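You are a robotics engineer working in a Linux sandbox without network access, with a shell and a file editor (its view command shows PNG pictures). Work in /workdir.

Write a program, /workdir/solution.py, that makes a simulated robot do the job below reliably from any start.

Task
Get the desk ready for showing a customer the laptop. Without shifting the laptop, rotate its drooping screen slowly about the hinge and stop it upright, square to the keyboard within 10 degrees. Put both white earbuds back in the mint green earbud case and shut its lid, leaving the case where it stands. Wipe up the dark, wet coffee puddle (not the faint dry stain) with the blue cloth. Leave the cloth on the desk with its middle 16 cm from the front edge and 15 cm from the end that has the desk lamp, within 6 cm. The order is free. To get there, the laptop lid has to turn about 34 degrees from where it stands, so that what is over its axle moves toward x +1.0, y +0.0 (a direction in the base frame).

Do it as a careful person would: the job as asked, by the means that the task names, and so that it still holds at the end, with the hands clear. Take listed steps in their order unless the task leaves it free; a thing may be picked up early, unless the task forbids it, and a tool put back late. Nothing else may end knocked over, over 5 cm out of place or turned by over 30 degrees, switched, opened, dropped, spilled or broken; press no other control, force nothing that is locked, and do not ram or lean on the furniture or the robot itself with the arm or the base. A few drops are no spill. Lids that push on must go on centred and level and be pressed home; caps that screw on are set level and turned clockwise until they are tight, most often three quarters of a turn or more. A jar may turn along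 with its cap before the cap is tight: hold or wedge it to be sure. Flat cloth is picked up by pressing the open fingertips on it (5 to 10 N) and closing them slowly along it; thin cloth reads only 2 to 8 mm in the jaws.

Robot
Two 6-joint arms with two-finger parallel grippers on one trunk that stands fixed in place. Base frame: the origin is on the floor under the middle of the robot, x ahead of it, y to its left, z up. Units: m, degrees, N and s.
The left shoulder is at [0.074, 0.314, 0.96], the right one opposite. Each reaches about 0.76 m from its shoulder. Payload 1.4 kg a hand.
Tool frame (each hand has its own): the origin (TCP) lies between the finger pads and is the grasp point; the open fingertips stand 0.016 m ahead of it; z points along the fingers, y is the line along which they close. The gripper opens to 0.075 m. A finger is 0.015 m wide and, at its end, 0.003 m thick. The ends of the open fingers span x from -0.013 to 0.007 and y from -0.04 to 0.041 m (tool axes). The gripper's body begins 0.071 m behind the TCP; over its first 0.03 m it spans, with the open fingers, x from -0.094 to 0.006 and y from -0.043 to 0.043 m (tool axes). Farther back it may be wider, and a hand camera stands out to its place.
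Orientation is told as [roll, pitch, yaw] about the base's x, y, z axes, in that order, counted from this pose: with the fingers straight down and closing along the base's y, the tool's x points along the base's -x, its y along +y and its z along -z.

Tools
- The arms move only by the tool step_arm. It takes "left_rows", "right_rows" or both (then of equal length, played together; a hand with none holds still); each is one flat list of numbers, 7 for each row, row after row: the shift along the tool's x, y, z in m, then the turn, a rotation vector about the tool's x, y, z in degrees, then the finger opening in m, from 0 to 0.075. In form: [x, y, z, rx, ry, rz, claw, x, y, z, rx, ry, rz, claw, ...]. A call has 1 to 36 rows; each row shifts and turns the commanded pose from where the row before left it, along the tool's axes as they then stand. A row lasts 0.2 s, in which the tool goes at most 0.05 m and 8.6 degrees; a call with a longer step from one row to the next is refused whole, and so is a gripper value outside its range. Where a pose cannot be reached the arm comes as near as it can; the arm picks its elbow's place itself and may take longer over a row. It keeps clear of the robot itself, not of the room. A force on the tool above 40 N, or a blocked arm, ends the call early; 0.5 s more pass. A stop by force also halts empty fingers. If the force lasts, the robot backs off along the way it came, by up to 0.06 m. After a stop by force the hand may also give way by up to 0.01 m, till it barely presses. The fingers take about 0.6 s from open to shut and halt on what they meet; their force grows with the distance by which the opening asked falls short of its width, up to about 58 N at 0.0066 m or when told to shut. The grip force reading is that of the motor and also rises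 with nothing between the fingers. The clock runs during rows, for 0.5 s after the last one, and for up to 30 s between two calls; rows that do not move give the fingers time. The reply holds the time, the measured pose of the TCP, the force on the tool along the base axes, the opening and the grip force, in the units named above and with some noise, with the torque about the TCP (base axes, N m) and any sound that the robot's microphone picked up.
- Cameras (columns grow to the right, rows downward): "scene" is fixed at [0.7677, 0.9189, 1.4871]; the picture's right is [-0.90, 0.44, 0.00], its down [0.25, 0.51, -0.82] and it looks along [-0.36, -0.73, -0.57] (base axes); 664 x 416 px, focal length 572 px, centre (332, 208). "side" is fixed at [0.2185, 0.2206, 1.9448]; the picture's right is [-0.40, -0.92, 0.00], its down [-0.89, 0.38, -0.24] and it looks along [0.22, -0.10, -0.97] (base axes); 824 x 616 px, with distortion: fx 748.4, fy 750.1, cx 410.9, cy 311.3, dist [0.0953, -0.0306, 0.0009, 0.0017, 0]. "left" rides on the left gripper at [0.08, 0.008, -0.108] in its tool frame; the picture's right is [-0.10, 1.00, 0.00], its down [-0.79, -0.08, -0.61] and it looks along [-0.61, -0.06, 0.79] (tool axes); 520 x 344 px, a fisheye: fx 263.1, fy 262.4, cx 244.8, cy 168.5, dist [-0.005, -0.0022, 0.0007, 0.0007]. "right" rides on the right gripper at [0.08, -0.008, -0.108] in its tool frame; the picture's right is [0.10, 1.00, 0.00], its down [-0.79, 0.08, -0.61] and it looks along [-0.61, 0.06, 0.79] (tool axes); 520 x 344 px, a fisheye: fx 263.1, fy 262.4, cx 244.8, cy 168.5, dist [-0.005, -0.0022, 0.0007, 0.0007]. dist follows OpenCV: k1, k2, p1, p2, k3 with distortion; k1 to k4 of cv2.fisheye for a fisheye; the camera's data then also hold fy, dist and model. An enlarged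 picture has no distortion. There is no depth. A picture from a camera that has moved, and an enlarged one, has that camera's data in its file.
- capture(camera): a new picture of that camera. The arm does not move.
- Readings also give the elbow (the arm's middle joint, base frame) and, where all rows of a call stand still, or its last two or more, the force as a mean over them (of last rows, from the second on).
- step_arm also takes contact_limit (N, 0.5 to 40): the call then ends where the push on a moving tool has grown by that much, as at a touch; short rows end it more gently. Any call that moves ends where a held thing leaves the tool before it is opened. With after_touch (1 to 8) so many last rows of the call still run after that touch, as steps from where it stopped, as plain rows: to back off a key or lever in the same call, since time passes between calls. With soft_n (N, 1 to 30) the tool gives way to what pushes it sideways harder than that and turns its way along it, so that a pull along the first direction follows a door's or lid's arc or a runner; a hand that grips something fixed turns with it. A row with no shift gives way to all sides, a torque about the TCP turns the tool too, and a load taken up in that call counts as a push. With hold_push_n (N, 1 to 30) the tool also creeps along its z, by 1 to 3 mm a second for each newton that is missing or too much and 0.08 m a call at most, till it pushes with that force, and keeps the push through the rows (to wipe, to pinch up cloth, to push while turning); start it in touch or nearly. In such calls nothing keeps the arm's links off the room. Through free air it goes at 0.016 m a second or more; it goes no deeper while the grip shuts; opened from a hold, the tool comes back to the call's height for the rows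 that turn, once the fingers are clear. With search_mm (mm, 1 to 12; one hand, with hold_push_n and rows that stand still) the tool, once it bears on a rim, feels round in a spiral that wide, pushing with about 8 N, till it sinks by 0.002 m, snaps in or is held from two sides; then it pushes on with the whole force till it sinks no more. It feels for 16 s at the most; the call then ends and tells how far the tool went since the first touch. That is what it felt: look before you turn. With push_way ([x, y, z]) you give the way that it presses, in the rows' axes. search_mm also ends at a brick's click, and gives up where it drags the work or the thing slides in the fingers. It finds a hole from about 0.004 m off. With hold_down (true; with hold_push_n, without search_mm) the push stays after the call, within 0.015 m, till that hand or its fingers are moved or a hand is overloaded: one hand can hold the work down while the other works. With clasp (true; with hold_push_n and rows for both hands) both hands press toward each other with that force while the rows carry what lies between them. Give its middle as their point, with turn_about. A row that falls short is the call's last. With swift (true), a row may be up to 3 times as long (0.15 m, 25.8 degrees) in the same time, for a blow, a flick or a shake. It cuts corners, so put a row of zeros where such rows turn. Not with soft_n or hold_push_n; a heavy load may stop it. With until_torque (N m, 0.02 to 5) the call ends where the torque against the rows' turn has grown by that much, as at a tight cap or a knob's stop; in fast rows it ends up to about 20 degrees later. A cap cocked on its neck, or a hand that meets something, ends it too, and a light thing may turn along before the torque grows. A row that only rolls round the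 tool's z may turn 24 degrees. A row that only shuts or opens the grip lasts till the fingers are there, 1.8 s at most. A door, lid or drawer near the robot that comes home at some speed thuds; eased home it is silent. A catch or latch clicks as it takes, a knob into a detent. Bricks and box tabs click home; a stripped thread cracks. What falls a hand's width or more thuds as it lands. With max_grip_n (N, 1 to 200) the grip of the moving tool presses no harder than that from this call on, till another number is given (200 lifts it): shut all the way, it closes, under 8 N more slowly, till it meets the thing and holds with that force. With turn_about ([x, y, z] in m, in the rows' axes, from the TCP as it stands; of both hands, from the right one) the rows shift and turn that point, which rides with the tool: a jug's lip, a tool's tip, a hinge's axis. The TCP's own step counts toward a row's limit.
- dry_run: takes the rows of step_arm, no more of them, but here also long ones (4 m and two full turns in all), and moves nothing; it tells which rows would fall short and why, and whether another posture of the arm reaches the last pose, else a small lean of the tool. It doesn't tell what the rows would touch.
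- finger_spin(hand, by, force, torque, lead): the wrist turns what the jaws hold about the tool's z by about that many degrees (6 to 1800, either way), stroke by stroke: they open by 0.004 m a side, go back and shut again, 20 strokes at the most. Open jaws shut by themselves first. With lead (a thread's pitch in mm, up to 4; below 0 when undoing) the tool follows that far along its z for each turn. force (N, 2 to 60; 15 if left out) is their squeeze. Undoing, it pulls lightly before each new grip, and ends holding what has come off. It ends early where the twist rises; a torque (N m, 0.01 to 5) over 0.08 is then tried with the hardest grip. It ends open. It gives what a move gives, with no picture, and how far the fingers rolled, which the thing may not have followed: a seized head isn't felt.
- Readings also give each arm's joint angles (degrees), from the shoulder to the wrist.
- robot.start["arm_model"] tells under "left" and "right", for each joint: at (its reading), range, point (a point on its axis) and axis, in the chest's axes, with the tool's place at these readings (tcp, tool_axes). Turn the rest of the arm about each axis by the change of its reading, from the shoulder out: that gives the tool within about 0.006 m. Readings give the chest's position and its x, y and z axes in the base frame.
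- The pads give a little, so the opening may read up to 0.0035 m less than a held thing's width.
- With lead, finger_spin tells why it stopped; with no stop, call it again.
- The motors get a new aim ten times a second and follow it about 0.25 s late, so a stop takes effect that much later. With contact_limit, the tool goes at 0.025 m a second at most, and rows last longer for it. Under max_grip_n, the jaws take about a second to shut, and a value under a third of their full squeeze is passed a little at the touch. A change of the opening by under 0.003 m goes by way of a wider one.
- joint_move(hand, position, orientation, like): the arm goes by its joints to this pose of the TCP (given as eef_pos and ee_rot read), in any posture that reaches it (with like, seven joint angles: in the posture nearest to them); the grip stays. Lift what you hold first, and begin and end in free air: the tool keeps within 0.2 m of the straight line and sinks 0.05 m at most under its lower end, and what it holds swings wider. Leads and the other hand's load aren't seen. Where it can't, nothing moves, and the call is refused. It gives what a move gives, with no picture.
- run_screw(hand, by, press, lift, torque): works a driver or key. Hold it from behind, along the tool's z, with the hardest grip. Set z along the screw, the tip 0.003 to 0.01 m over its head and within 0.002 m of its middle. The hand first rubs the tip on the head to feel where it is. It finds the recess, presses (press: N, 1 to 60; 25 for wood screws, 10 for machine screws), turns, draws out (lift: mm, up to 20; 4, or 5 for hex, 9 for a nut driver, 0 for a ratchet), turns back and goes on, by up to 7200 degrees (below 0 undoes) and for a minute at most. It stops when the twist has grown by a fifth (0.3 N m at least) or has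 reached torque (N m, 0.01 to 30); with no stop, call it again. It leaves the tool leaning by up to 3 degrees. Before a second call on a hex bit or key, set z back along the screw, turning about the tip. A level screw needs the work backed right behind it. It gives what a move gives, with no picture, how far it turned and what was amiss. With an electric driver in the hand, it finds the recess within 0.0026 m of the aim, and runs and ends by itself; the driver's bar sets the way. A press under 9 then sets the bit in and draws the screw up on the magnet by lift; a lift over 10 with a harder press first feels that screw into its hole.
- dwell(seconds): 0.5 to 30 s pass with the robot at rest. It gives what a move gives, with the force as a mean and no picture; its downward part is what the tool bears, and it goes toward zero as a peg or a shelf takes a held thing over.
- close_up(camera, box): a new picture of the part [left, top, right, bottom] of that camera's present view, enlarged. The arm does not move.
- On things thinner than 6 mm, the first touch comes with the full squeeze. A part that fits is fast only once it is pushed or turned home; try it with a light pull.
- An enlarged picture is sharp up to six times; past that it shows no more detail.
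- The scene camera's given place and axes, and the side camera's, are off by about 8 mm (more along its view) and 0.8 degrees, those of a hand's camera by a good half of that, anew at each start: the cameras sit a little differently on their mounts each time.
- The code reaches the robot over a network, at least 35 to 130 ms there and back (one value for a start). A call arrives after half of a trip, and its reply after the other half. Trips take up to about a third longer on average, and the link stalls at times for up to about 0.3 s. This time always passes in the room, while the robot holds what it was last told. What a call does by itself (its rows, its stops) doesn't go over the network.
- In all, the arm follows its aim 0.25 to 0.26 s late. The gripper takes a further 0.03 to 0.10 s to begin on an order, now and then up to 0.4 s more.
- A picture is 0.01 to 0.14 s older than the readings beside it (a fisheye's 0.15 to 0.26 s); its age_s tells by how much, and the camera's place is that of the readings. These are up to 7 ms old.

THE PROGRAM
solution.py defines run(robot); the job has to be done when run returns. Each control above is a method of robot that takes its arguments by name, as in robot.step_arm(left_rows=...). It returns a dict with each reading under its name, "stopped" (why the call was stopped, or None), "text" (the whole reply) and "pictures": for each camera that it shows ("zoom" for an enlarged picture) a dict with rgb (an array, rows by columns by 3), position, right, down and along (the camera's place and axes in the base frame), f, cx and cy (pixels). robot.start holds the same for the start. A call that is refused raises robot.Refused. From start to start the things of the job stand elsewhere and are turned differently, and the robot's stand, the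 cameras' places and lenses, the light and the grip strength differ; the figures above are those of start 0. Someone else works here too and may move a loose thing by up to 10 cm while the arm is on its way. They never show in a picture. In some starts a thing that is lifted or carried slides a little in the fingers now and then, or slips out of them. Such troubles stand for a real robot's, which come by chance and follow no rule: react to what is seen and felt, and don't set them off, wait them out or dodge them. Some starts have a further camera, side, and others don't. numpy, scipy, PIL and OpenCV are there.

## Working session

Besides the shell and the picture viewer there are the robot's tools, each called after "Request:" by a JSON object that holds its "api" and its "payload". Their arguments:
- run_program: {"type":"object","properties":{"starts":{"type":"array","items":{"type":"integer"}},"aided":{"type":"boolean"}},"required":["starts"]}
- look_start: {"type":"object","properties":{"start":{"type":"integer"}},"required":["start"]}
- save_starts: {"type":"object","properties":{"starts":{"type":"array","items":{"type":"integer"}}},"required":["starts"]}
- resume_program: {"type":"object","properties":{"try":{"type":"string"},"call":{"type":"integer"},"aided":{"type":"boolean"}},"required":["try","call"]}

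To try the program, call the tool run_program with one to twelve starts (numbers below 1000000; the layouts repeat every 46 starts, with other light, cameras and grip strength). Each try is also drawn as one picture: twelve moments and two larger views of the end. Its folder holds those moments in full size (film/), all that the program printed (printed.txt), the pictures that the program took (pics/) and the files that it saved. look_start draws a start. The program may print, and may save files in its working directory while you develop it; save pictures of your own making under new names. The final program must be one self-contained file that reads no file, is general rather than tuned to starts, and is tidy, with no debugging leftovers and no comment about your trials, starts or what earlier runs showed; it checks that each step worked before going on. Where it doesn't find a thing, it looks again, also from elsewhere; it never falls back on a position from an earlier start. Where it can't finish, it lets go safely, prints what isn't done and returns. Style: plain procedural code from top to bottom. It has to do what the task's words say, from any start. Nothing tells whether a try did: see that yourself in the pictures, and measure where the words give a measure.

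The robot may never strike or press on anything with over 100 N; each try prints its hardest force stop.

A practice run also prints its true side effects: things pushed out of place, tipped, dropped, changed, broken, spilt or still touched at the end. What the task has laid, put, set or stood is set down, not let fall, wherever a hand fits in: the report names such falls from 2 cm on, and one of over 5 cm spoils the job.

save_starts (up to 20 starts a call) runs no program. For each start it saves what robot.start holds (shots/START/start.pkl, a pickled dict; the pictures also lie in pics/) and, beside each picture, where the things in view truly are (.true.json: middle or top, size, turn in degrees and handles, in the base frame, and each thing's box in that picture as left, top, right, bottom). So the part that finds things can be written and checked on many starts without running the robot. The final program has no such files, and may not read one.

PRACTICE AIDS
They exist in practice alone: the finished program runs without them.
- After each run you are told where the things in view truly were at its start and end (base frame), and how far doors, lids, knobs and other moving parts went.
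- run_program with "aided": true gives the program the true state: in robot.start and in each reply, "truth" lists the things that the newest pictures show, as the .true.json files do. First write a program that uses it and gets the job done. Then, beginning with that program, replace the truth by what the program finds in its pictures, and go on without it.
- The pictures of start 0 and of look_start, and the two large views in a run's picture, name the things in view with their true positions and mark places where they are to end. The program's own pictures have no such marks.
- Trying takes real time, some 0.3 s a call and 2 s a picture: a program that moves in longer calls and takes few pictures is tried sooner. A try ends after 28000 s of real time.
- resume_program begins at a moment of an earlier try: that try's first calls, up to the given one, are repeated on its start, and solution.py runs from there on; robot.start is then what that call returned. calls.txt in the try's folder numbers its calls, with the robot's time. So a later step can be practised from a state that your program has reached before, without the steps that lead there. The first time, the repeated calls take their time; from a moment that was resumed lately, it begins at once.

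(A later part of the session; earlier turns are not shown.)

Request:
{"api": "run_program", "payload": {"starts": [23012,23016,23018,23020,23025,23033,23036,23037,23038,23040,23041,23043]}}

```text
start 23012: the program ran to its end; ended at 352 s after 164 calls; force stops 0; side effects: none; picture: runs/039_start23012/film.png
truly, at the start (base frame, m): laptop lid middle [0.505, 0.4, 0.844], turned to 55.9 degrees (shut 0.0, open 115.0); white earbud middle [0.375, -0.037, 0.755], turned -131.0 degrees; mint earbud case top [0.462, -0.127, 0.752], turned 77.0 degrees; white earbud middle [0.574, 0.053, 0.755], turned -106.0 degrees; mint earbud case lid middle [0.418, -0.117, 0.785], turned to 110.5 degrees (shut 0.0, open 125.0); folded blue wiping cloth middle [0.69, -0.035, 0.753], its own corners [[0.603, 0.029, 0.751], [0.603, 0.022, 0.753], [0.607, 0.024, 0.754], [0.611, 0.027, 0.756]], 27% lying open; desk front corner top [0.45, -0.1, 0.75], turned -90.0 degrees; laptop control key middle [0.452, 0.512, 0.765], slid to -0.0 (shut 0.0, open 0.001); laptop fn key middle [0.452, 0.495, 0.765], slid to -0.0 (shut 0.0, open 0.001); laptop shift key middle [0.469, 0.504, 0.765], slid to -0.0 (shut 0.0, open 0.001); laptop caps key middle [0.487, 0.508, 0.765], slid to -0.0 (shut 0.0, open 0.001); mint earbud case middle [0.466, -0.128, 0.757], turned 77.0 degrees; laptop a key middle [0.487, 0.486, 0.765], slid to -0.0 (shut 0.0, open 0.001); earbud case ring middle [0.504, -0.14, 0.752], turned to -0.0 degrees (shut 0.0, open 100.0); laptop space key middle [0.452, 0.412, 0.765], slid to -0.0 (shut 0.0, open 0.001); laptop tab key middle [0.504, 0.511, 0.765], slid to -0.0 (shut 0.0, open 0.001)
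truly, at the end (base frame, m): laptop lid middle [0.562, 0.4, 0.859], turned to 93.3 degrees (shut 0.0, open 115.0); white earbud middle [0.452, -0.131, 0.757], turned -68.0 degrees; mint earbud case top [0.465, -0.128, 0.752], turned 77.0 degrees; white earbud middle [0.468, -0.122, 0.758], turned 5.0 degrees; mint earbud case lid middle [0.466, -0.129, 0.773], turned to -0.0 degrees (shut 0.0, open 125.0); folded blue wiping cloth middle [0.458, -0.22, 0.763], its own corners [[0.384, -0.203, 0.751], [0.389, -0.178, 0.751], [0.405, -0.152, 0.752], [0.404, -0.152, 0.755]], 17% lying open; desk front corner top [0.45, -0.1, 0.75], turned -90.0 degrees; laptop control key middle [0.452, 0.512, 0.765], slid to -0.0 (shut 0.0, open 0.001); laptop fn key middle [0.452, 0.495, 0.765], slid to -0.0 (shut 0.0, open 0.001); laptop sys key middle [0.452, 0.478, 0.765], slid to -0.0 (shut 0.0, open 0.001); laptop alt key middle [0.452, 0.462, 0.765], slid to -0.0 (shut 0.0, open 0.001); laptop shift key middle [0.469, 0.504, 0.765], slid to -0.0 (shut 0.0, open 0.001); laptop z key middle [0.469, 0.478, 0.765], slid to -0.0 (shut 0.0, open 0.001); laptop x key middle [0.47, 0.462, 0.765], slid to -0.0 (shut 0.0, open 0.001); laptop space key middle [0.452, 0.412, 0.765], slid to -0.0 (shut 0.0, open 0.001); laptop c key middle [0.47, 0.446, 0.765], slid to -0.0 (shut 0.0, open 0.001)
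truly, parts that move: laptop lid turns from 0 (shut) to 115 (open) degrees: 55.9 at the start, 55.9 to 93.3 on the way, 93.3 at the end; mint earbud case lid turns from 0 (shut) to 125 (open) degrees: 110.5 at the start, -0 to 110.7 on the way, -0 at the end; laptop control key slides from 0 (shut) to 1 (open) mm: -0 at the start, -0 to -0 on the way, -0 at the end; laptop fn key slides from 0 (shut) to 1 (open) mm: -0 at the start, -0 to -0 on the way, -0 at the end; laptop shift key slides from 0 (shut) to 1 (open) mm: -0 at the start, -0 to -0 on the way, -0 at the end; laptop caps key slides from 0 (shut) to 1 (open) mm: -0 at the start, -0 to -0 on the way, -0 at the end; laptop a key slides from 0 (shut) to 1 (open) mm: -0 at the start, -0 to -0 on the way, -0 at the end; earbud case ring turns from 0 (shut) to 100 (open) degrees: -0 at the start, -0 to 0.5 on the way, -0 at the end

start 23016: the program ran to its end; ended at 344 s after 153 calls; force stops 0; side effects: none; picture: runs/039_start23016/film.png
truly, at the start (base frame, m): laptop lid middle [0.505, 0.4, 0.844], turned to 55.9 degrees (shut 0.0, open 115.0); white earbud middle [0.333, -0.032, 0.755], turned 47.0 degrees; mint earbud case top [0.397, -0.121, 0.752], turned 82.0 degrees; white earbud middle [0.455, 0.046, 0.755], turned -97.0 degrees; mint earbud case lid middle [0.353, -0.115, 0.785], turned to 110.5 degrees (shut 0.0, open 125.0); folded blue wiping cloth middle [0.69, -0.035, 0.753], its own corners [[0.603, 0.029, 0.751], [0.603, 0.022, 0.753], [0.607, 0.024, 0.754], [0.611, 0.027, 0.756]], 27% lying open; desk front corner top [0.45, -0.1, 0.75], turned -90.0 degrees; laptop control key middle [0.452, 0.512, 0.765], slid to -0.0 (shut 0.0, open 0.001);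 laptop fn key middle [0.452, 0.495, 0.765], slid to -0.0 (shut 0.0, open 0.001); laptop sys key middle [0.452, 0.478, 0.765], slid to -0.0 (shut 0.0, open 0.001); laptop shift key middle [0.469, 0.504, 0.765], slid to -0.0 (shut 0.0, open 0.001); earbud case ring middle [0.44, -0.131, 0.752], turned to -0.0 degrees (shut 0.0, open 100.0); laptop z key middle [0.469, 0.478, 0.765], slid to -0.0 (shut 0.0, open 0.001); mint earbud case middle [0.401, -0.122, 0.757], turned 82.0 degrees; laptop caps key middle [0.487, 0.508, 0.765], slid to -0.0 (shut 0.0, open 0.001); laptop x key middle [0.469, 0.462, 0.765], slid to -0.0 (shut 0.0, open 0.001)
truly, at the end (base frame, m): laptop lid middle [0.557, 0.4, 0.859], turned to 90.2 degrees (shut 0.0, open 115.0); white earbud middle [0.398, -0.13, 0.758], turned -139.0 degrees; mint earbud case top [0.404, -0.123, 0.752], turned 82.0 degrees; white earbud middle [0.408, -0.12, 0.758], turned 33.0 degrees; mint earbud case lid middle [0.405, -0.124, 0.773], turned to 0.0 degrees (shut 0.0, open 125.0); folded blue wiping cloth middle [0.459, -0.206, 0.764], its own corners [[0.403, -0.229, 0.751], [0.392, -0.196, 0.752], [0.392, -0.182, 0.756], [0.398, -0.17, 0.755]], 14% lying open; desk front corner top [0.45, -0.1, 0.75], turned -90.0 degrees; laptop control key middle [0.452, 0.512, 0.765], slid to -0.0 (shut 0.0, open 0.001); laptop fn key middle [0.452, 0.495, 0.765], slid to -0.0 (shut 0.0, open 0.001); laptop sys key middle [0.452, 0.478, 0.765], slid to -0.0 (shut 0.0, open 0.001); laptop alt key middle [0.452, 0.462, 0.765], slid to -0.0 (shut 0.0, open 0.001); laptop shift key middle [0.469, 0.504, 0.765], slid to -0.0 (shut 0.0, open 0.001); laptop z key middle [0.469, 0.478, 0.765], slid to -0.0 (shut 0.0, open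 0.001); laptop x key middle [0.47, 0.462, 0.765], slid to -0.0 (shut 0.0, open 0.001); laptop space key middle [0.452, 0.412, 0.765], slid to -0.0 (shut 0.0, open 0.001); laptop c key middle [0.47, 0.446, 0.765], slid to -0.0 (shut 0.0, open 0.001)
truly, parts that move: laptop lid turns from 0 (shut) to 115 (open) degrees: 55.9 at the start, 55.9 to 90.2 on the way, 90.2 at the end; mint earbud case lid turns from 0 (shut) to 125 (open) degrees: 110.5 at the start, 0 to 110.7 on the way, 0 at the end; laptop control key slides from 0 (shut) to 1 (open) mm: -0 at the start, -0 to -0 on the way, -0 at the end; laptop fn key slides from 0 (shut) to 1 (open) mm: -0 at the start, -0 to -0 on the way, -0 at the end; laptop sys key slides from 0 (shut) to 1 (open) mm: -0 at the start, -0 to -0 on the way, -0 at the end; laptop shift key slides from 0 (shut) to 1 (open) mm: -0 at the start, -0 to -0 on the way, -0 at the end; earbud case ring turns from 0 (shut) to 100 (open) degrees: -0 at the start, -0 to 4.9 on the way, -0 at the end; laptop z key slides from 0 (shut) to 1 (open) mm: -0 at the start, -0 to -0 on the way, -0 at the end

start 23018: the program ran to its end; ended at 394 s after 179 calls; force stops 0; side effects: none; picture: runs/039_start23018/film.png
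truly, at the start (base frame, m): laptop lid middle [0.555, 0.45, 0.844], turned to 55.9 degrees (shut 0.0, open 115.0); white earbud middle [0.411, 0.074, 0.755], turned -89.0 degrees; mint earbud case top [0.529, -0.104, 0.752], turned -117.0 degrees; white earbud middle [0.621, 0.152, 0.755], turned 179.0 degrees; mint earbud case lid middle [0.569, -0.124, 0.785], turned to 110.5 degrees (shut 0.0, open 125.0); folded blue wiping cloth middle [0.74, 0.015, 0.753], its own corners [[0.653, 0.079, 0.751], [0.653, 0.072, 0.753], [0.657, 0.074, 0.754], [0.661, 0.077, 0.756]], 27% lying open; desk front corner top [0.5, -0.05, 0.75], turned -90.0 degrees; laptop control key middle [0.502, 0.562, 0.765], slid to -0.0 (shut 0.0, open 0.001); laptop fn key middle [0.502, 0.545, 0.765], slid to -0.0 (shut 0.0, open 0.001); laptop sys key middle [0.502, 0.528, 0.765], slid to -0.0 (shut 0.0, open 0.001); laptop alt key middle [0.502, 0.512, 0.765], slid to -0.0 (shut 0.0, open 0.001); laptop shift key middle [0.519, 0.554, 0.765], slid to -0.0 (shut 0.0, open 0.001); mint earbud case middle [0.526, -0.102, 0.757], turned -117.0 degrees; laptop z key middle [0.519, 0.528, 0.765], slid to -0.0 (shut 0.0, open 0.001); earbud case ring middle [0.492, -0.081, 0.752], turned to -0.0 degrees (shut 0.0, open 100.0); laptop x key middle [0.519, 0.512, 0.765], slid to -0.0 (shut 0.0, open 0.001)
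truly, at the end (base frame, m): laptop lid middle [0.611, 0.45, 0.859], turned to 92.6 degrees (shut 0.0, open 115.0); white earbud middle [0.525, -0.104, 0.757], turned 90.0 degrees; mint earbud case top [0.524, -0.105, 0.752], turned -117.0 degrees; white earbud middle [0.531, -0.092, 0.758], turned -141.0 degrees; mint earbud case lid middle [0.522, -0.104, 0.773], turned to -0.0 degrees (shut 0.0, open 125.0); folded blue wiping cloth middle [0.518, -0.177, 0.763], its own corners [[0.451, -0.153, 0.751], [0.464, -0.134, 0.751], [0.472, -0.123, 0.751], [0.477, -0.121, 0.751]], 15% lying open; desk front corner top [0.5, -0.05, 0.75], turned -90.0 degrees; laptop control key middle [0.502, 0.562, 0.765], slid to -0.0 (shut 0.0, open 0.001); laptop fn key middle [0.502, 0.545, 0.765], slid to -0.0 (shut 0.0, open 0.001); laptop sys key middle [0.502, 0.528, 0.765], slid to -0.0 (shut 0.0, open 0.001)
truly, parts that move: laptop lid turns from 0 (shut) to 115 (open) degrees: 55.9 at the start, 55.9 to 92.6 on the way, 92.6 at the end; mint earbud case lid turns from 0 (shut) to 125 (open) degrees: 110.5 at the start, 0 to 111.1 on the way, -0 at the end; laptop control key slides from 0 (shut) to 1 (open) mm: -0 at the start, -0 to -0 on the way, -0 at the end; laptop fn key slides from 0 (shut) to 1 (open) mm: -0 at the start, -0 to -0 on the way, -0 at the end; laptop sys key slides from 0 (shut) to 1 (open) mm: -0 at the start, -0 to -0 on the way, -0 at the end; laptop alt key slides from 0 (shut) to 1 (open) mm: -0 at the start, -0 to -0 on the way, -0 at the end; laptop shift key slides from 0 (shut) to 1 (open) mm: -0 at the start, -0 to -0 on the way, -0 at the end; laptop z key slides from 0 (shut) to 1 (open) mm: -0 at the start, -0 to -0 on the way, -0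 at the end

start 23020: the program ran to its end; ended at 384 s after 173 calls; force stops 0; side effects: none; picture: runs/039_start23020/film.png
truly, at the start (base frame, m): laptop lid middle [0.505, 0.45, 0.844], turned to 55.9 degrees (shut 0.0, open 115.0); white earbud middle [0.397, 0.02, 0.755], turned -172.0 degrees; mint earbud case top [0.431, -0.081, 0.752], turned -130.0 degrees; white earbud middle [0.45, 0.049, 0.755], turned -160.0 degrees; mint earbud case lid middle [0.465, -0.109, 0.785], turned to 110.5 degrees (shut 0.0, open 125.0); folded blue wiping cloth middle [0.69, 0.015, 0.753], its own corners [[0.603, 0.079, 0.751], [0.603, 0.072, 0.753], [0.607, 0.074, 0.754], [0.611, 0.077, 0.756]], 27% lying open; desk front corner top [0.45, -0.05, 0.75], turned -90.0 degrees; laptop control key middle [0.452, 0.562, 0.765], slid to -0.0 (shut 0.0, open 0.001); laptop fn key middle [0.452, 0.545, 0.765], slid to -0.0 (shut 0.0, open 0.001); laptop sys key middle [0.452, 0.528, 0.765], slid to -0.0 (shut 0.0, open 0.001); laptop alt key middle [0.452, 0.512, 0.765], slid to -0.0 (shut 0.0, open 0.001); laptop shift key middle [0.469, 0.554, 0.765], slid to -0.0 (shut 0.0, open 0.001); laptop z key middle [0.469, 0.528, 0.765], slid to -0.0 (shut 0.0, open 0.001); laptop x key middle [0.469, 0.512, 0.765], slid to -0.0 (shut 0.0, open 0.001); laptop space key middle [0.452, 0.462, 0.765], slid to -0.0 (shut 0.0, open 0.001); laptop c key middle [0.469, 0.496, 0.765], slid to -0.0 (shut 0.0, open 0.001)
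truly, at the end (base frame, m): laptop lid middle [0.556, 0.45, 0.859], turned to 89.3 degrees (shut 0.0, open 115.0); white earbud middle [0.427, -0.078, 0.758], turned -71.0 degrees; mint earbud case top [0.429, -0.078, 0.752], turned -129.0 degrees; white earbud middle [0.431, -0.09, 0.758], turned 112.0 degrees; mint earbud case lid middle [0.428, -0.078, 0.773], turned to 0.0 degrees (shut 0.0, open 125.0); folded blue wiping cloth middle [0.459, -0.196, 0.765], its own corners [[0.409, -0.207, 0.751], [0.415, -0.213, 0.753], [0.409, -0.192, 0.751], [0.41, -0.172, 0.751]], 12% lying open; desk front corner top [0.45, -0.05, 0.75], turned -90.0 degrees; laptop control key middle [0.452, 0.562, 0.765], slid to -0.0 (shut 0.0, open 0.001); laptop fn key middle [0.452, 0.545, 0.765], slid to -0.0 (shut 0.0, open 0.001); laptop sys key middle [0.452, 0.528, 0.765], slid to -0.0 (shut 0.0, open 0.001); laptop alt key middle [0.452, 0.512, 0.765], slid to -0.0 (shut 0.0, open 0.001); laptop space key middle [0.452, 0.462, 0.765], slid to -0.0 (shut 0.0, open 0.001); laptop shift key middle [0.469, 0.554, 0.765], slid to -0.0 (shut 0.0, open 0.001); laptop z key middle [0.469, 0.528, 0.765], slid to -0.0 (shut 0.0, open 0.001); laptop x key middle [0.47, 0.512, 0.765], slid to -0.0 (shut 0.0, open 0.001); laptop c key middle [0.47, 0.496, 0.765], slid to -0.0 (shut 0.0, open 0.001)
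truly, parts that move: laptop lid turns from 0 (shut) to 115 (open) degrees: 55.9 at the start, 55.9 to 89.3 on the way, 89.3 at the end; mint earbud case lid turns from 0 (shut) to 125 (open) degrees: 110.5 at the start, 0 to 111.1 on the way, 0 at the end; laptop control key slides from 0 (shut) to 1 (open) mm: -0 at the start, -0 to -0 on the way, -0 at the end; laptop fn key slides from 0 (shut) to 1 (open) mm: -0 at the start, -0 to -0 on the way, -0 at the end; laptop sys key slides from 0 (shut) to 1 (open) mm: -0 at the start, -0 to -0 on the way, -0 at the end; laptop alt key slides from 0 (shut) to 1 (open) mm: -0 at the start, -0 to -0 on the way, -0 at the end; laptop shift key slides from 0 (shut) to 1 (open) mm: -0 at the start, -0 to -0 on the way, -0 at the end; laptop z key slides from 0 (shut) to 1 (open) mm: -0 at the start, -0 to -0 on the way, -0 at the end

start 23025: the program ran to its end; ended at 355 s after 158 calls; force stops 0; side effects: none; picture: runs/039_start23025/film.png
truly, at the start (base frame, m): laptop lid middle [0.505, 0.45, 0.844], turned to 55.9 degrees (shut 0.0, open 115.0); white earbud middle [0.498, 0.107, 0.755], turned -147.0 degrees; mint earbud case top [0.439, 0.088, 0.752], turned 11.0 degrees; white earbud middle [0.54, 0.156, 0.755], turned 99.0 degrees; mint earbud case lid middle [0.431, 0.132, 0.785], turned to 110.5 degrees (shut 0.0, open 125.0); folded blue wiping cloth middle [0.69, 0.015, 0.753], its own corners [[0.603, 0.079, 0.751], [0.603, 0.072, 0.753], [0.607, 0.074, 0.754], [0.611, 0.077, 0.756]], 27% lying open; desk front corner top [0.45, -0.05, 0.75], turned -90.0 degrees; laptop control key middle [0.452, 0.562, 0.765], slid to -0.0 (shut 0.0, open 0.001); laptop fn key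 middle [0.452, 0.545, 0.765], slid to -0.0 (shut 0.0, open 0.001); laptop sys key middle [0.452, 0.528, 0.765], slid to -0.0 (shut 0.0, open 0.001); laptop alt key middle [0.452, 0.512, 0.765], slid to -0.0 (shut 0.0, open 0.001); laptop shift key middle [0.469, 0.554, 0.765], slid to -0.0 (shut 0.0, open 0.001); kitchen scale tare button middle [0.633, -0.249, 0.769], slid to -0.0 (shut 0.0, open 0.002); laptop z key middle [0.469, 0.528, 0.765], slid to -0.0 (shut 0.0, open 0.001); laptop x key middle [0.469, 0.512, 0.765], slid to -0.0 (shut 0.0, open 0.001); laptop caps key middle [0.487, 0.558, 0.765], slid to -0.0 (shut 0.0, open 0.001)
truly, at the end (base frame, m): laptop lid middle [0.56, 0.45, 0.859], turned to 92.0 degrees (shut 0.0, open 115.0); mint earbud case top [0.44, 0.084, 0.752], turned 10.0 degrees; mint earbud case lid middle [0.44, 0.082, 0.773], turned to 0.0 degrees (shut 0.0, open 125.0); folded blue wiping cloth middle [0.459, -0.159, 0.765], its own corners [[0.409, -0.078, 0.751], [0.413, -0.081, 0.754], [0.409, -0.085, 0.754], [0.414, -0.083, 0.759]], 13% lying open; desk front corner top [0.45, -0.05, 0.75], turned -90.0 degrees; laptop control key middle [0.452, 0.562, 0.765], slid to -0.0 (shut 0.0, open 0.001); laptop fn key middle [0.452, 0.545, 0.765], slid to -0.0 (shut 0.0, open 0.001); laptop sys key middle [0.452, 0.528, 0.765], slid to -0.0 (shut 0.0, open 0.001); laptop alt key middle [0.452, 0.512, 0.765], slid to -0.0 (shut 0.0, open 0.001); laptop shift key middle [0.469, 0.554, 0.765], slid to -0.0 (shut 0.0, open 0.001); laptop space key middle [0.452, 0.462, 0.765], slid to -0.0 (shut 0.0, open 0.001); laptop z key middle [0.469, 0.528, 0.765], slid to -0.0 (shut 0.0, open 0.001); laptop x key middle [0.47, 0.512, 0.765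], slid to -0.0 (shut 0.0, open 0.001); laptop c key middle [0.47, 0.496, 0.765], slid to -0.0 (shut 0.0, open 0.001); laptop v key middle [0.47, 0.479, 0.765], slid to -0.0 (shut 0.0, open 0.001); laptop caps key middle [0.487, 0.558, 0.765], slid to -0.0 (shut 0.0, open 0.001)
truly, parts that move: laptop lid turns from 0 (shut) to 115 (open) degrees: 55.9 at the start, 55.9 to 92 on the way, 92 at the end; mint earbud case lid turns from 0 (shut) to 125 (open) degrees: 110.5 at the start, 0 to 110.7 on the way, 0 at the end; laptop control key slides from 0 (shut) to 1 (open) mm: -0 at the start, -0 to -0 on the way, -0 at the end; laptop fn key slides from 0 (shut) to 1 (open) mm: -0 at the start, -0 to -0 on the way, -0 at the end; laptop sys key slides from 0 (shut) to 1 (open) mm: -0 at the start, -0 to -0 on the way, -0 at the end; laptop alt key slides from 0 (shut) to 1 (open) mm: -0 at the start, -0 to -0 on the way, -0 at the end; laptop shift key slides from 0 (shut) to 1 (open) mm: -0 at the start, -0 to -0 on the way, -0 at the end; kitchen scale tare button slides from 0 (shut) to 2 (open) mm: -0 at the start, -0 to -0 on the way, -0 at the end

start 23033: the program ran to its end; ended at 350 s after 171 calls; force stops 0; side effects: none; picture: runs/039_start23033/film.png
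truly, at the start (base frame, m): laptop lid middle [0.505, 0.4, 0.844], turned to 55.9 degrees (shut 0.0, open 115.0); white earbud middle [0.512, 0.053, 0.755], turned 121.0 degrees; mint earbud case top [0.421, -0.14, 0.752], turned -66.0 degrees; white earbud middle [0.525, 0.118, 0.755], turned 153.0 degrees; mint earbud case lid middle [0.462, -0.122, 0.785], turned to 110.5 degrees (shut 0.0, open 125.0); folded blue wiping cloth middle [0.69, -0.035, 0.753], its own corners [[0.603, 0.029, 0.751], [0.603, 0.022, 0.753], [0.607, 0.024, 0.754], [0.611, 0.027, 0.756]], 27% lying open; desk front corner top [0.45, -0.1, 0.75], turned -90.0 degrees; earbud case ring middle [0.38, -0.154, 0.752], turned to -0.0 degrees (shut 0.0, open 100.0); mint earbud case middle [0.418, -0.142, 0.757], turned -66.0 degrees; laptop control key middle [0.452, 0.512, 0.765], slid to -0.0 (shut 0.0, open 0.001); laptop fn key middle [0.452, 0.495, 0.765], slid to -0.0 (shut 0.0, open 0.001); laptop shift key middle [0.469, 0.504, 0.765], slid to -0.0 (shut 0.0, open 0.001); laptop caps key middle [0.487, 0.508, 0.765], slid to -0.0 (shut 0.0, open 0.001); laptop a key middle [0.487, 0.486, 0.765], slid to -0.0 (shut 0.0, open 0.001); laptop s key middle [0.487, 0.47, 0.765], slid to -0.0 (shut 0.0, open 0.001); laptop tab key middle [0.504, 0.511, 0.765], slid to -0.0 (shut 0.0, open 0.001)
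truly, at the end (base frame, m): laptop lid middle [0.562, 0.4, 0.859], turned to 93.4 degrees (shut 0.0, open 115.0); white earbud middle [0.425, -0.145, 0.758], turned 120.0 degrees; mint earbud case top [0.419, -0.139, 0.752], turned -67.0 degrees; white earbud middle [0.416, -0.131, 0.758], turned 109.0 degrees; mint earbud case lid middle [0.417, -0.139, 0.773], turned to 0.0 degrees (shut 0.0, open 125.0); folded blue wiping cloth middle [0.462, -0.218, 0.763], its own corners [[0.41, -0.26, 0.751], [0.397, -0.217, 0.753], [0.391, -0.193, 0.751], [0.399, -0.186, 0.751]], 16% lying open; desk front corner top [0.45, -0.1, 0.75], turned -90.0 degrees; laptop control key middle [0.452, 0.512, 0.765], slid to -0.0 (shut 0.0, open 0.001); laptop fn key middle [0.452, 0.495, 0.765], slid to -0.0 (shut 0.0, open 0.001); laptop sys key middle [0.452, 0.478, 0.765], slid to -0.0 (shut 0.0, open 0.001); laptop alt key middle [0.452, 0.462, 0.765], slid to -0.0 (shut 0.0, open 0.001); laptop shift key middle [0.469, 0.504, 0.765], slid to -0.0 (shut 0.0, open 0.001); laptop z key middle [0.469, 0.478, 0.765], slid to -0.0 (shut 0.0, open 0.001); laptop x key middle [0.47, 0.462, 0.765], slid to -0.0 (shut 0.0, open 0.001); laptop space key middle [0.452, 0.412, 0.765], slid to -0.0 (shut 0.0, open 0.001); laptop caps key middle [0.487, 0.508, 0.765], slid to -0.0 (shut 0.0, open 0.001)
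truly, parts that move: laptop lid turns from 0 (shut) to 115 (open) degrees: 55.9 at the start, 55.9 to 93.4 on the way, 93.4 at the end; mint earbud case lid turns from 0 (shut) to 125 (open) degrees: 110.5 at the start, 0 to 110.8 on the way, 0 at the end; earbud case ring turns from 0 (shut) to 100 (open) degrees: -0 at the start, -0 to -0 on the way, -0 at the end; laptop control key slides from 0 (shut) to 1 (open) mm: -0 at the start, -0 to -0 on the way, -0 at the end; laptop fn key slides from 0 (shut) to 1 (open) mm: -0 at the start, -0 to -0 on the way, -0 at the end; laptop shift key slides from 0 (shut) to 1 (open) mm: -0 at the start, -0 to -0 on the way, -0 at the end; laptop caps key slides from 0 (shut) to 1 (open) mm: -0 at the start, -0 to -0 on the way, -0 at the end; laptop a key slides from 0 (shut) to 1 (open) mm: -0 at the start, -0 to -0 on the way, -0 at the end

start 23036: the program ran to its end; ended at 378 s after 167 calls; force stops 0; side effects: none; picture: runs/039_start23036/film.png
truly, at the start (base frame, m): laptop lid middle [0.505, 0.45, 0.844], turned to 55.9 degrees (shut 0.0, open 115.0); white earbud middle [0.406, 0.098, 0.755], turned -108.0 degrees; mint earbud case top [0.477, 0.01, 0.752], turned -57.0 degrees; white earbud middle [0.568, 0.189, 0.755], turned -176.0 degrees; mint earbud case lid middle [0.515, 0.034, 0.785], turned to 110.5 degrees (shut 0.0, open 125.0); folded blue wiping cloth middle [0.69, 0.015, 0.753], its own corners [[0.603, 0.079, 0.751], [0.603, 0.072, 0.753], [0.607, 0.074, 0.754], [0.611, 0.077, 0.756]], 27% lying open; desk front corner top [0.45, -0.05, 0.75], turned -90.0 degrees; laptop control key middle [0.452, 0.562, 0.765], slid to -0.0 (shut 0.0, open 0.001); laptop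 fn key middle [0.452, 0.545, 0.765], slid to -0.0 (shut 0.0, open 0.001); laptop sys key middle [0.452, 0.528, 0.765], slid to -0.0 (shut 0.0, open 0.001); laptop alt key middle [0.452, 0.512, 0.765], slid to -0.0 (shut 0.0, open 0.001); laptop shift key middle [0.469, 0.554, 0.765], slid to -0.0 (shut 0.0, open 0.001); laptop z key middle [0.469, 0.528, 0.765], slid to -0.0 (shut 0.0, open 0.001); laptop x key middle [0.469, 0.512, 0.765], slid to -0.0 (shut 0.0, open 0.001); laptop caps key middle [0.487, 0.558, 0.765], slid to -0.0 (shut 0.0, open 0.001); laptop c key middle [0.469, 0.496, 0.765], slid to -0.0 (shut 0.0, open 0.001)
truly, at the end (base frame, m): laptop lid middle [0.561, 0.45, 0.859], turned to 92.7 degrees (shut 0.0, open 115.0); mint earbud case top [0.475, 0.008, 0.752], turned -56.0 degrees; mint earbud case lid middle [0.474, 0.007, 0.773], turned to 0.0 degrees (shut 0.0, open 125.0); folded blue wiping cloth middle [0.479, -0.162, 0.764], its own corners [[0.403, -0.103, 0.757], [0.404, -0.107, 0.761], [0.411, -0.099, 0.759], [0.419, -0.096, 0.758]], 14% lying open; desk front corner top [0.45, -0.05, 0.75], turned -90.0 degrees; laptop control key middle [0.452, 0.562, 0.765], slid to -0.0 (shut 0.0, open 0.001); laptop fn key middle [0.452, 0.545, 0.765], slid to -0.0 (shut 0.0, open 0.001); laptop sys key middle [0.452, 0.528, 0.765], slid to -0.0 (shut 0.0, open 0.001); laptop alt key middle [0.452, 0.512, 0.765], slid to -0.0 (shut 0.0, open 0.001); laptop shift key middle [0.469, 0.554, 0.765], slid to -0.0 (shut 0.0, open 0.001); laptop space key middle [0.452, 0.462, 0.765], slid to -0.0 (shut 0.0, open 0.001); laptop z key middle [0.469, 0.528, 0.765], slid to -0.0 (shut 0.0, open 0.001); laptop x key middle [0.47, 0.512, 0.765],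 slid to -0.0 (shut 0.0, open 0.001); laptop c key middle [0.47, 0.496, 0.765], slid to -0.0 (shut 0.0, open 0.001); laptop v key middle [0.47, 0.479, 0.765], slid to -0.0 (shut 0.0, open 0.001); laptop caps key middle [0.487, 0.558, 0.765], slid to -0.0 (shut 0.0, open 0.001)
truly, parts that move: laptop lid turns from 0 (shut) to 115 (open) degrees: 55.9 at the start, 55.9 to 92.7 on the way, 92.7 at the end; mint earbud case lid turns from 0 (shut) to 125 (open) degrees: 110.5 at the start, 0 to 111 on the way, 0 at the end; laptop control key slides from 0 (shut) to 1 (open) mm: -0 at the start, -0 to -0 on the way, -0 at the end; laptop fn key slides from 0 (shut) to 1 (open) mm: -0 at the start, -0 to -0 on the way, -0 at the end; laptop sys key slides from 0 (shut) to 1 (open) mm: -0 at the start, -0 to -0 on the way, -0 at the end; laptop alt key slides from 0 (shut) to 1 (open) mm: -0 at the start, -0 to -0 on the way, -0 at the end; laptop shift key slides from 0 (shut) to 1 (open) mm: -0 at the start, -0 to -0 on the way, -0 at the end; laptop z key slides from 0 (shut) to 1 (open) mm: -0 at the start, -0 to -0 on the way, -0 at the end

start 23037: the program ran to its end; ended at 328 s after 155 calls; force stops 0; side effects: none; picture: runs/039_start23037/film.png
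truly, at the start (base frame, m): laptop lid middle [0.505, 0.45, 0.844], turned to 55.9 degrees (shut 0.0, open 115.0); white earbud middle [0.405, 0.069, 0.755], turned -90.0 degrees; mint earbud case top [0.372, -0.051, 0.752], turned -127.0 degrees; white earbud middle [0.463, 0.138, 0.755], turned 85.0 degrees; mint earbud case lid middle [0.408, -0.078, 0.785], turned to 110.5 degrees (shut 0.0, open 125.0); folded blue wiping cloth middle [0.69, 0.015, 0.753], its own corners [[0.603, 0.079, 0.751], [0.603, 0.072, 0.753], [0.607, 0.074, 0.754], [0.611, 0.077, 0.756]], 27% lying open; desk front corner top [0.45, -0.05, 0.75], turned -90.0 degrees; laptop control key middle [0.452, 0.562, 0.765], slid to -0.0 (shut 0.0, open 0.001); laptop fn key middle [0.452, 0.545, 0.765], slid to -0.0 (shut 0.0, open 0.001); laptop sys key middle [0.452, 0.528, 0.765], slid to -0.0 (shut 0.0, open 0.001); laptop alt key middle [0.452, 0.512, 0.765], slid to -0.0 (shut 0.0, open 0.001); laptop shift key middle [0.469, 0.554, 0.765], slid to -0.0 (shut 0.0, open 0.001); laptop z key middle [0.469, 0.528, 0.765], slid to -0.0 (shut 0.0, open 0.001); laptop x key middle [0.469, 0.512, 0.765], slid to -0.0 (shut 0.0, open 0.001); laptop caps key middle [0.487, 0.558, 0.765], slid to -0.0 (shut 0.0, open 0.001); laptop c key middle [0.469, 0.496, 0.765], slid to -0.0 (shut 0.0, open 0.001)
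truly, at the end (base frame, m): laptop lid middle [0.561, 0.45, 0.859], turned to 92.8 degrees (shut 0.0, open 115.0); mint earbud case top [0.365, -0.048, 0.752], turned -128.0 degrees; mint earbud case lid middle [0.363, -0.047, 0.773], turned to 0.0 degrees (shut 0.0, open 125.0); folded blue wiping cloth middle [0.465, -0.186, 0.768], its own corners [[0.445, -0.118, 0.751], [0.454, -0.115, 0.754], [0.457, -0.116, 0.754], [0.467, -0.113, 0.755]], 12% lying open; desk front corner top [0.45, -0.05, 0.75], turned -90.0 degrees; laptop control key middle [0.452, 0.562, 0.765], slid to -0.0 (shut 0.0, open 0.001); laptop fn key middle [0.452, 0.545, 0.765], slid to -0.0 (shut 0.0, open 0.001); laptop sys key middle [0.452, 0.528, 0.765], slid to -0.0 (shut 0.0, open 0.001); laptop alt key middle [0.452, 0.512, 0.765], slid to -0.0 (shut 0.0, open 0.001); laptop shift key middle [0.469, 0.554, 0.765], slid to -0.0 (shut 0.0, open 0.001); laptop space key middle [0.452, 0.462, 0.765], slid to -0.0 (shut 0.0, open 0.001); laptop z key middle [0.469, 0.528, 0.765], slid to -0.0 (shut 0.0, open 0.001); laptop x key middle [0.47, 0.512, 0.765], slid to -0.0 (shut 0.0, open 0.001); laptop c key middle [0.47, 0.496, 0.765], slid to -0.0 (shut 0.0, open 0.001); laptop v key middle [0.47, 0.479, 0.765], slid to -0.0 (shut 0.0, open 0.001); laptop caps key middle [0.487, 0.558, 0.765], slid to -0.0 (shut 0.0, open 0.001)
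truly, parts that move: laptop lid turns from 0 (shut) to 115 (open) degrees: 55.9 at the start, 55.9 to 92.8 on the way, 92.8 at the end; mint earbud case lid turns from 0 (shut) to 125 (open) degrees: 110.5 at the start, 0 to 111.1 on the way, 0 at the end; laptop control key slides from 0 (shut) to 1 (open) mm: -0 at the start, -0 to -0 on the way, -0 at the end; laptop fn key slides from 0 (shut) to 1 (open) mm: -0 at the start, -0 to -0 on the way, -0 at the end; laptop sys key slides from 0 (shut) to 1 (open) mm: -0 at the start, -0 to -0 on the way, -0 at the end; laptop alt key slides from 0 (shut) to 1 (open) mm: -0 at the start, -0 to -0 on the way, -0 at the end; laptop shift key slides from 0 (shut) to 1 (open) mm: -0 at the start, -0 to -0 on the way, -0 at the end; laptop z key slides from 0 (shut) to 1 (open) mm: -0 at the start, -0 to -0 on the way, -0 at the end

start 23038: the program ran to its end; ended at 350 s after 171 calls; force stops 0; side effects: none; picture: runs/039_start23038/film.png
truly, at the start (base frame, m): laptop lid middle [0.505, 0.4, 0.844], turned to 55.9 degrees (shut 0.0, open 115.0); white earbud middle [0.425, 0.008, 0.755], turned -36.0 degrees; mint earbud case top [0.404, -0.115, 0.752], turned 90.0 degrees; white earbud middle [0.58, 0.046, 0.755], turned 86.0 degrees; mint earbud case lid middle [0.359, -0.115, 0.785], turned to 110.5 degrees (shut 0.0, open 125.0); folded blue wiping cloth middle [0.69, -0.035, 0.753], its own corners [[0.603, 0.029, 0.751], [0.603, 0.022, 0.753], [0.607, 0.024, 0.754], [0.611, 0.027, 0.756]], 27% lying open; desk front corner top [0.45, -0.1, 0.75], turned -90.0 degrees; laptop control key middle [0.452, 0.512, 0.765], slid to -0.0 (shut 0.0, open 0.001); laptop fn key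 middle [0.452, 0.495, 0.765], slid to -0.0 (shut 0.0, open 0.001); laptop sys key middle [0.452, 0.478, 0.765], slid to -0.0 (shut 0.0, open 0.001); laptop shift key middle [0.469, 0.504, 0.765], slid to -0.0 (shut 0.0, open 0.001); laptop z key middle [0.469, 0.478, 0.765], slid to -0.0 (shut 0.0, open 0.001); mint earbud case middle [0.408, -0.115, 0.757], turned 90.0 degrees; laptop caps key middle [0.487, 0.508, 0.765], slid to -0.0 (shut 0.0, open 0.001); earbud case ring middle [0.447, -0.119, 0.752], turned to -0.0 degrees (shut 0.0, open 100.0); laptop a key middle [0.487, 0.486, 0.765], slid to -0.0 (shut 0.0, open 0.001)
truly, at the end (base frame, m): laptop lid middle [0.559, 0.4, 0.859], turned to 91.7 degrees (shut 0.0, open 115.0); white earbud middle [0.413, -0.115, 0.758], turned 38.0 degrees; mint earbud case top [0.408, -0.116, 0.752], turned 89.0 degrees; white earbud middle [0.395, -0.119, 0.758], turned -145.0 degrees; mint earbud case lid middle [0.409, -0.116, 0.773], turned to 0.0 degrees (shut 0.0, open 125.0); folded blue wiping cloth middle [0.461, -0.199, 0.766], its own corners [[0.399, -0.208, 0.751], [0.395, -0.184, 0.753], [0.398, -0.176, 0.755], [0.402, -0.162, 0.751]], 14% lying open; desk front corner top [0.45, -0.1, 0.75], turned -90.0 degrees; laptop control key middle [0.452, 0.512, 0.765], slid to -0.0 (shut 0.0, open 0.001); laptop fn key middle [0.452, 0.495, 0.765], slid to -0.0 (shut 0.0, open 0.001); laptop sys key middle [0.452, 0.478, 0.765], slid to -0.0 (shut 0.0, open 0.001); laptop alt key middle [0.452, 0.462, 0.765], slid to -0.0 (shut 0.0, open 0.001); laptop shift key middle [0.469, 0.504, 0.765], slid to -0.0 (shut 0.0, open 0.001); laptop z key middle [0.469, 0.478, 0.765], slid to -0.0 (shut 0.0, open 0.001);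 laptop x key middle [0.47, 0.462, 0.765], slid to -0.0 (shut 0.0, open 0.001); laptop space key middle [0.452, 0.412, 0.765], slid to -0.0 (shut 0.0, open 0.001); laptop c key middle [0.47, 0.446, 0.765], slid to -0.0 (shut 0.0, open 0.001)
truly, parts that move: laptop lid turns from 0 (shut) to 115 (open) degrees: 55.9 at the start, 55.9 to 91.7 on the way, 91.7 at the end; mint earbud case lid turns from 0 (shut) to 125 (open) degrees: 110.5 at the start, 0 to 110.6 on the way, 0 at the end; laptop control key slides from 0 (shut) to 1 (open) mm: -0 at the start, -0 to -0 on the way, -0 at the end; laptop fn key slides from 0 (shut) to 1 (open) mm: -0 at the start, -0 to -0 on the way, -0 at the end; laptop sys key slides from 0 (shut) to 1 (open) mm: -0 at the start, -0 to -0 on the way, -0 at the end; laptop shift key slides from 0 (shut) to 1 (open) mm: -0 at the start, -0 to -0 on the way, -0 at the end; laptop z key slides from 0 (shut) to 1 (open) mm: -0 at the start, -0 to -0 on the way, -0 at the end; laptop caps key slides from 0 (shut) to 1 (open) mm: -0 at the start, -0 to -0 on the way, -0 at the end

start 23040: the program ran to its end; ended at 431 s after 188 calls; force stops 0; side effects: none; picture: runs/039_start23040/film.png
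truly, at the start (base frame, m): laptop lid middle [0.505, 0.4, 0.844], turned to 55.9 degrees (shut 0.0, open 115.0); white earbud middle [0.449, 0.04, 0.755], turned 66.0 degrees; mint earbud case top [0.38, 0.024, 0.752], turned 88.0 degrees; white earbud middle [0.52, 0.138, 0.755], turned -148.0 degrees; mint earbud case lid middle [0.335, 0.025, 0.785], turned to 110.5 degrees (shut 0.0, open 125.0); folded blue wiping cloth middle [0.69, -0.035, 0.753], its own corners [[0.603, 0.029, 0.751], [0.603, 0.022, 0.753], [0.607, 0.024, 0.754], [0.611, 0.027, 0.756]], 27% lying open; desk front corner top [0.45, -0.1, 0.75], turned -90.0 degrees; laptop control key middle [0.452, 0.512, 0.765], slid to -0.0 (shut 0.0, open 0.001); laptop fn key middle [0.452, 0.495, 0.765], slid to -0.0 (shut 0.0, open 0.001); laptop sys key middle [0.452, 0.478, 0.765], slid to -0.0 (shut 0.0, open 0.001); laptop shift key middle [0.469, 0.504, 0.765], slid to -0.0 (shut 0.0, open 0.001); laptop alt key middle [0.452, 0.462, 0.765], slid to -0.0 (shut 0.0, open 0.001); laptop z key middle [0.469, 0.478, 0.765], slid to -0.0 (shut 0.0, open 0.001); laptop caps key middle [0.487, 0.508, 0.765], slid to -0.0 (shut 0.0, open 0.001); laptop x key middle [0.469, 0.462, 0.765], slid to -0.0 (shut 0.0, open 0.001); laptop a key middle [0.487, 0.486, 0.765], slid to -0.0 (shut 0.0, open 0.001)
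truly, at the end (base frame, m): laptop lid middle [0.56, 0.4, 0.859], turned to 91.9 degrees (shut 0.0, open 115.0); white earbud middle [0.378, 0.022, 0.758], turned -25.0 degrees; mint earbud case top [0.387, 0.022, 0.752], turned 91.0 degrees; white earbud middle [0.39, 0.015, 0.758], turned 163.0 degrees; mint earbud case lid middle [0.388, 0.022, 0.773], turned to 0.0 degrees (shut 0.0, open 125.0); folded blue wiping cloth middle [0.463, -0.215, 0.765], its own corners [[0.401, -0.209, 0.751], [0.399, -0.191, 0.751], [0.404, -0.16, 0.751], [0.415, -0.15, 0.751]], 15% lying open; desk front corner top [0.45, -0.1, 0.75], turned -90.0 degrees; laptop control key middle [0.452, 0.512, 0.765], slid to -0.0 (shut 0.0, open 0.001); laptop fn key middle [0.452, 0.495, 0.765], slid to -0.0 (shut 0.0, open 0.001); laptop sys key middle [0.452, 0.478, 0.765], slid to -0.0 (shut 0.0, open 0.001); laptop alt key middle [0.452, 0.462, 0.765], slid to -0.0 (shut 0.0, open 0.001); laptop shift key middle [0.469, 0.504, 0.765], slid to -0.0 (shut 0.0, open 0.001); laptop z key middle [0.469, 0.478, 0.765], slid to -0.0 (shut 0.0, open 0.001); laptop space key middle [0.452, 0.412, 0.765], slid to -0.0 (shut 0.0, open 0.001); laptop x key middle [0.47, 0.462, 0.765], slid to -0.0 (shut 0.0, open 0.001); laptop c key middle [0.47, 0.446, 0.765], slid to -0.0 (shut 0.0, open 0.001)
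truly, parts that move: laptop lid turns from 0 (shut) to 115 (open) degrees: 55.9 at the start, 55.9 to 91.9 on the way, 91.9 at the end; mint earbud case lid turns from 0 (shut) to 125 (open) degrees: 110.5 at the start, 0 to 111.1 on the way, 0 at the end; laptop control key slides from 0 (shut) to 1 (open) mm: -0 at the start, -0 to -0 on the way, -0 at the end; laptop fn key slides from 0 (shut) to 1 (open) mm: -0 at the start, -0 to -0 on the way, -0 at the end; laptop sys key slides from 0 (shut) to 1 (open) mm: -0 at the start, -0 to -0 on the way, -0 at the end; laptop shift key slides from 0 (shut) to 1 (open) mm: -0 at the start, -0 to -0 on the way, -0 at the end; laptop alt key slides from 0 (shut) to 1 (open) mm: -0 at the start, -0 to -0 on the way, -0 at the end; laptop z key slides from 0 (shut) to 1 (open) mm: -0 at the start, -0 to -0 on the way, -0 at the end

start 23041: the program ran to its end; ended at 354 s after 163 calls; force stops 0; side effects: none; picture: runs/039_start23041/film.png
truly, at the start (base frame, m): laptop lid middle [0.505, 0.4, 0.844], turned to 55.9 degrees (shut 0.0, open 115.0); white earbud middle [0.395, -0.037, 0.755], turned -145.0 degrees; mint earbud case top [0.4, -0.128, 0.752], turned 37.0 degrees; white earbud middle [0.573, 0.107, 0.755], turned -33.0 degrees; mint earbud case lid middle [0.373, -0.092, 0.785], turned to 110.5 degrees (shut 0.0, open 125.0); folded blue wiping cloth middle [0.69, -0.035, 0.753], its own corners [[0.603, 0.029, 0.751], [0.603, 0.022, 0.753], [0.607, 0.024, 0.754], [0.611, 0.027, 0.756]], 27% lying open; desk front corner top [0.45, -0.1, 0.75], turned -90.0 degrees; earbud case ring middle [0.423, -0.165, 0.752], turned to -0.0 degrees (shut 0.0, open 100.0); laptop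 control key middle [0.452, 0.512, 0.765], slid to -0.0 (shut 0.0, open 0.001); laptop fn key middle [0.452, 0.495, 0.765], slid to -0.0 (shut 0.0, open 0.001); laptop sys key middle [0.452, 0.478, 0.765], slid to -0.0 (shut 0.0, open 0.001); laptop shift key middle [0.469, 0.504, 0.765], slid to -0.0 (shut 0.0, open 0.001); laptop alt key middle [0.452, 0.462, 0.765], slid to -0.0 (shut 0.0, open 0.001); mint earbud case middle [0.402, -0.131, 0.757], turned 37.0 degrees; laptop z key middle [0.469, 0.478, 0.765], slid to -0.0 (shut 0.0, open 0.001); laptop caps key middle [0.487, 0.508, 0.765], slid to -0.0 (shut 0.0, open 0.001)
truly, at the end (base frame, m): laptop lid middle [0.562, 0.4, 0.859], turned to 93.0 degrees (shut 0.0, open 115.0); white earbud middle [0.397, -0.139, 0.758], turned 96.0 degrees; mint earbud case top [0.399, -0.136, 0.752], turned 34.0 degrees; white earbud middle [0.394, -0.124, 0.758], turned -74.0 degrees; mint earbud case lid middle [0.4, -0.137, 0.773], turned to 0.0 degrees (shut 0.0, open 125.0); folded blue wiping cloth middle [0.454, -0.222, 0.765], its own corners [[0.386, -0.222, 0.751], [0.386, -0.21, 0.76], [0.389, -0.199, 0.759], [0.393, -0.192, 0.759]], 15% lying open; desk front corner top [0.45, -0.1, 0.75], turned -90.0 degrees; laptop control key middle [0.452, 0.512, 0.765], slid to -0.0 (shut 0.0, open 0.001); laptop fn key middle [0.452, 0.495, 0.765], slid to -0.0 (shut 0.0, open 0.001); laptop sys key middle [0.452, 0.478, 0.765], slid to -0.0 (shut 0.0, open 0.001); laptop alt key middle [0.452, 0.462, 0.765], slid to -0.0 (shut 0.0, open 0.001); laptop shift key middle [0.469, 0.504, 0.765], slid to -0.0 (shut 0.0, open 0.001); laptop z key middle [0.469, 0.478, 0.765], slid to -0.0 (shut 0.0, open 0.001); laptop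 x key middle [0.47, 0.462, 0.765], slid to -0.0 (shut 0.0, open 0.001); laptop space key middle [0.452, 0.412, 0.765], slid to -0.0 (shut 0.0, open 0.001); laptop c key middle [0.47, 0.446, 0.765], slid to -0.0 (shut 0.0, open 0.001)
truly, parts that move: laptop lid turns from 0 (shut) to 115 (open) degrees: 55.9 at the start, 55.9 to 93 on the way, 93 at the end; mint earbud case lid turns from 0 (shut) to 125 (open) degrees: 110.5 at the start, 0 to 110.9 on the way, 0 at the end; earbud case ring turns from 0 (shut) to 100 (open) degrees: -0 at the start, -0 to -0 on the way, -0 at the end; laptop control key slides from 0 (shut) to 1 (open) mm: -0 at the start, -0 to -0 on the way, -0 at the end; laptop fn key slides from 0 (shut) to 1 (open) mm: -0 at the start, -0 to -0 on the way, -0 at the end; laptop sys key slides from 0 (shut) to 1 (open) mm: -0 at the start, -0 to -0 on the way, -0 at the end; laptop shift key slides from 0 (shut) to 1 (open) mm: -0 at the start, -0 to -0 on the way, -0 at the end; laptop alt key slides from 0 (shut) to 1 (open) mm: -0 at the start, -0 to -0 on the way, -0 at the end

start 23043: the program ran to its end; ended at 346 s after 169 calls; force stops 0; side effects: none; picture: runs/039_start23043/film.png
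truly, at the start (base frame, m): laptop lid middle [0.555, 0.4, 0.844], turned to 55.9 degrees (shut 0.0, open 115.0); white earbud middle [0.552, -0.045, 0.755], turned 86.0 degrees; mint earbud case top [0.468, -0.076, 0.752], turned -167.0 degrees; white earbud middle [0.597, 0.003, 0.755], turned 105.0 degrees; mint earbud case lid middle [0.478, -0.12, 0.785], turned to 110.5 degrees (shut 0.0, open 125.0); folded blue wiping cloth middle [0.74, -0.035, 0.753], its own corners [[0.653, 0.029, 0.751], [0.653, 0.022, 0.753], [0.657, 0.024, 0.754], [0.661, 0.027, 0.756]], 27% lying open; desk front corner top [0.5, -0.1, 0.75], turned -90.0 degrees; laptop control key middle [0.502, 0.512, 0.765], slid to -0.0 (shut 0.0, open 0.001); laptop fn key middle [0.502, 0.495, 0.765], slid to -0.0 (shut 0.0, open 0.001); laptop sys key middle [0.502, 0.478, 0.765], slid to -0.0 (shut 0.0, open 0.001); laptop alt key middle [0.502, 0.462, 0.765], slid to -0.0 (shut 0.0, open 0.001); laptop shift key middle [0.519, 0.504, 0.765], slid to -0.0 (shut 0.0, open 0.001); laptop z key middle [0.519, 0.478, 0.765], slid to -0.0 (shut 0.0, open 0.001); laptop x key middle [0.519, 0.462, 0.765], slid to -0.0 (shut 0.0, open 0.001); laptop caps key middle [0.537, 0.508, 0.765], slid to -0.0 (shut 0.0, open 0.001); mint earbud case middle [0.467, -0.072, 0.757], turned -167.0 degrees
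truly, at the end (base frame, m): laptop lid middle [0.608, 0.4, 0.859], turned to 91.0 degrees (shut 0.0, open 115.0); white earbud middle [0.475, -0.081, 0.758], turned 11.0 degrees; mint earbud case top [0.467, -0.075, 0.752], turned -167.0 degrees; white earbud middle [0.46, -0.085, 0.758], turned 29.0 degrees; mint earbud case lid middle [0.467, -0.073, 0.773], turned to 0.0 degrees (shut 0.0, open 125.0); folded blue wiping cloth middle [0.513, -0.217, 0.767], its own corners [[0.455, -0.207, 0.751], [0.462, -0.175, 0.751], [0.464, -0.17, 0.757], [0.481, -0.151, 0.751]], 13% lying open; desk front corner top [0.5, -0.1, 0.75], turned -90.0 degrees; laptop control key middle [0.502, 0.512, 0.765], slid to -0.0 (shut 0.0, open 0.001)
truly, parts that move: laptop lid turns from 0 (shut) to 115 (open) degrees: 55.9 at the start, 55.9 to 91 on the way, 91 at the end; mint earbud case lid turns from 0 (shut) to 125 (open) degrees: 110.5 at the start, 0 to 110.6 on the way, 0 at the end; laptop control key slides from 0 (shut) to 1 (open) mm: -0 at the start, -0 to -0 on the way, -0 at the end; laptop fn key slides from 0 (shut) to 1 (open) mm: -0 at the start, -0 to -0 on the way, -0 at the end; laptop sys key slides from 0 (shut) to 1 (open) mm: -0 at the start, -0 to -0 on the way, -0 at the end; laptop alt key slides from 0 (shut) to 1 (open) mm: -0 at the start, -0 to -0 on the way, -0 at the end; laptop shift key slides from 0 (shut) to 1 (open) mm: -0 at the start, -0 to -0 on the way, -0 at the end; laptop z key slides from 0 (shut) to 1 (open) mm: -0 at the start, -0 to -0 on the way, -0 at the end
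```

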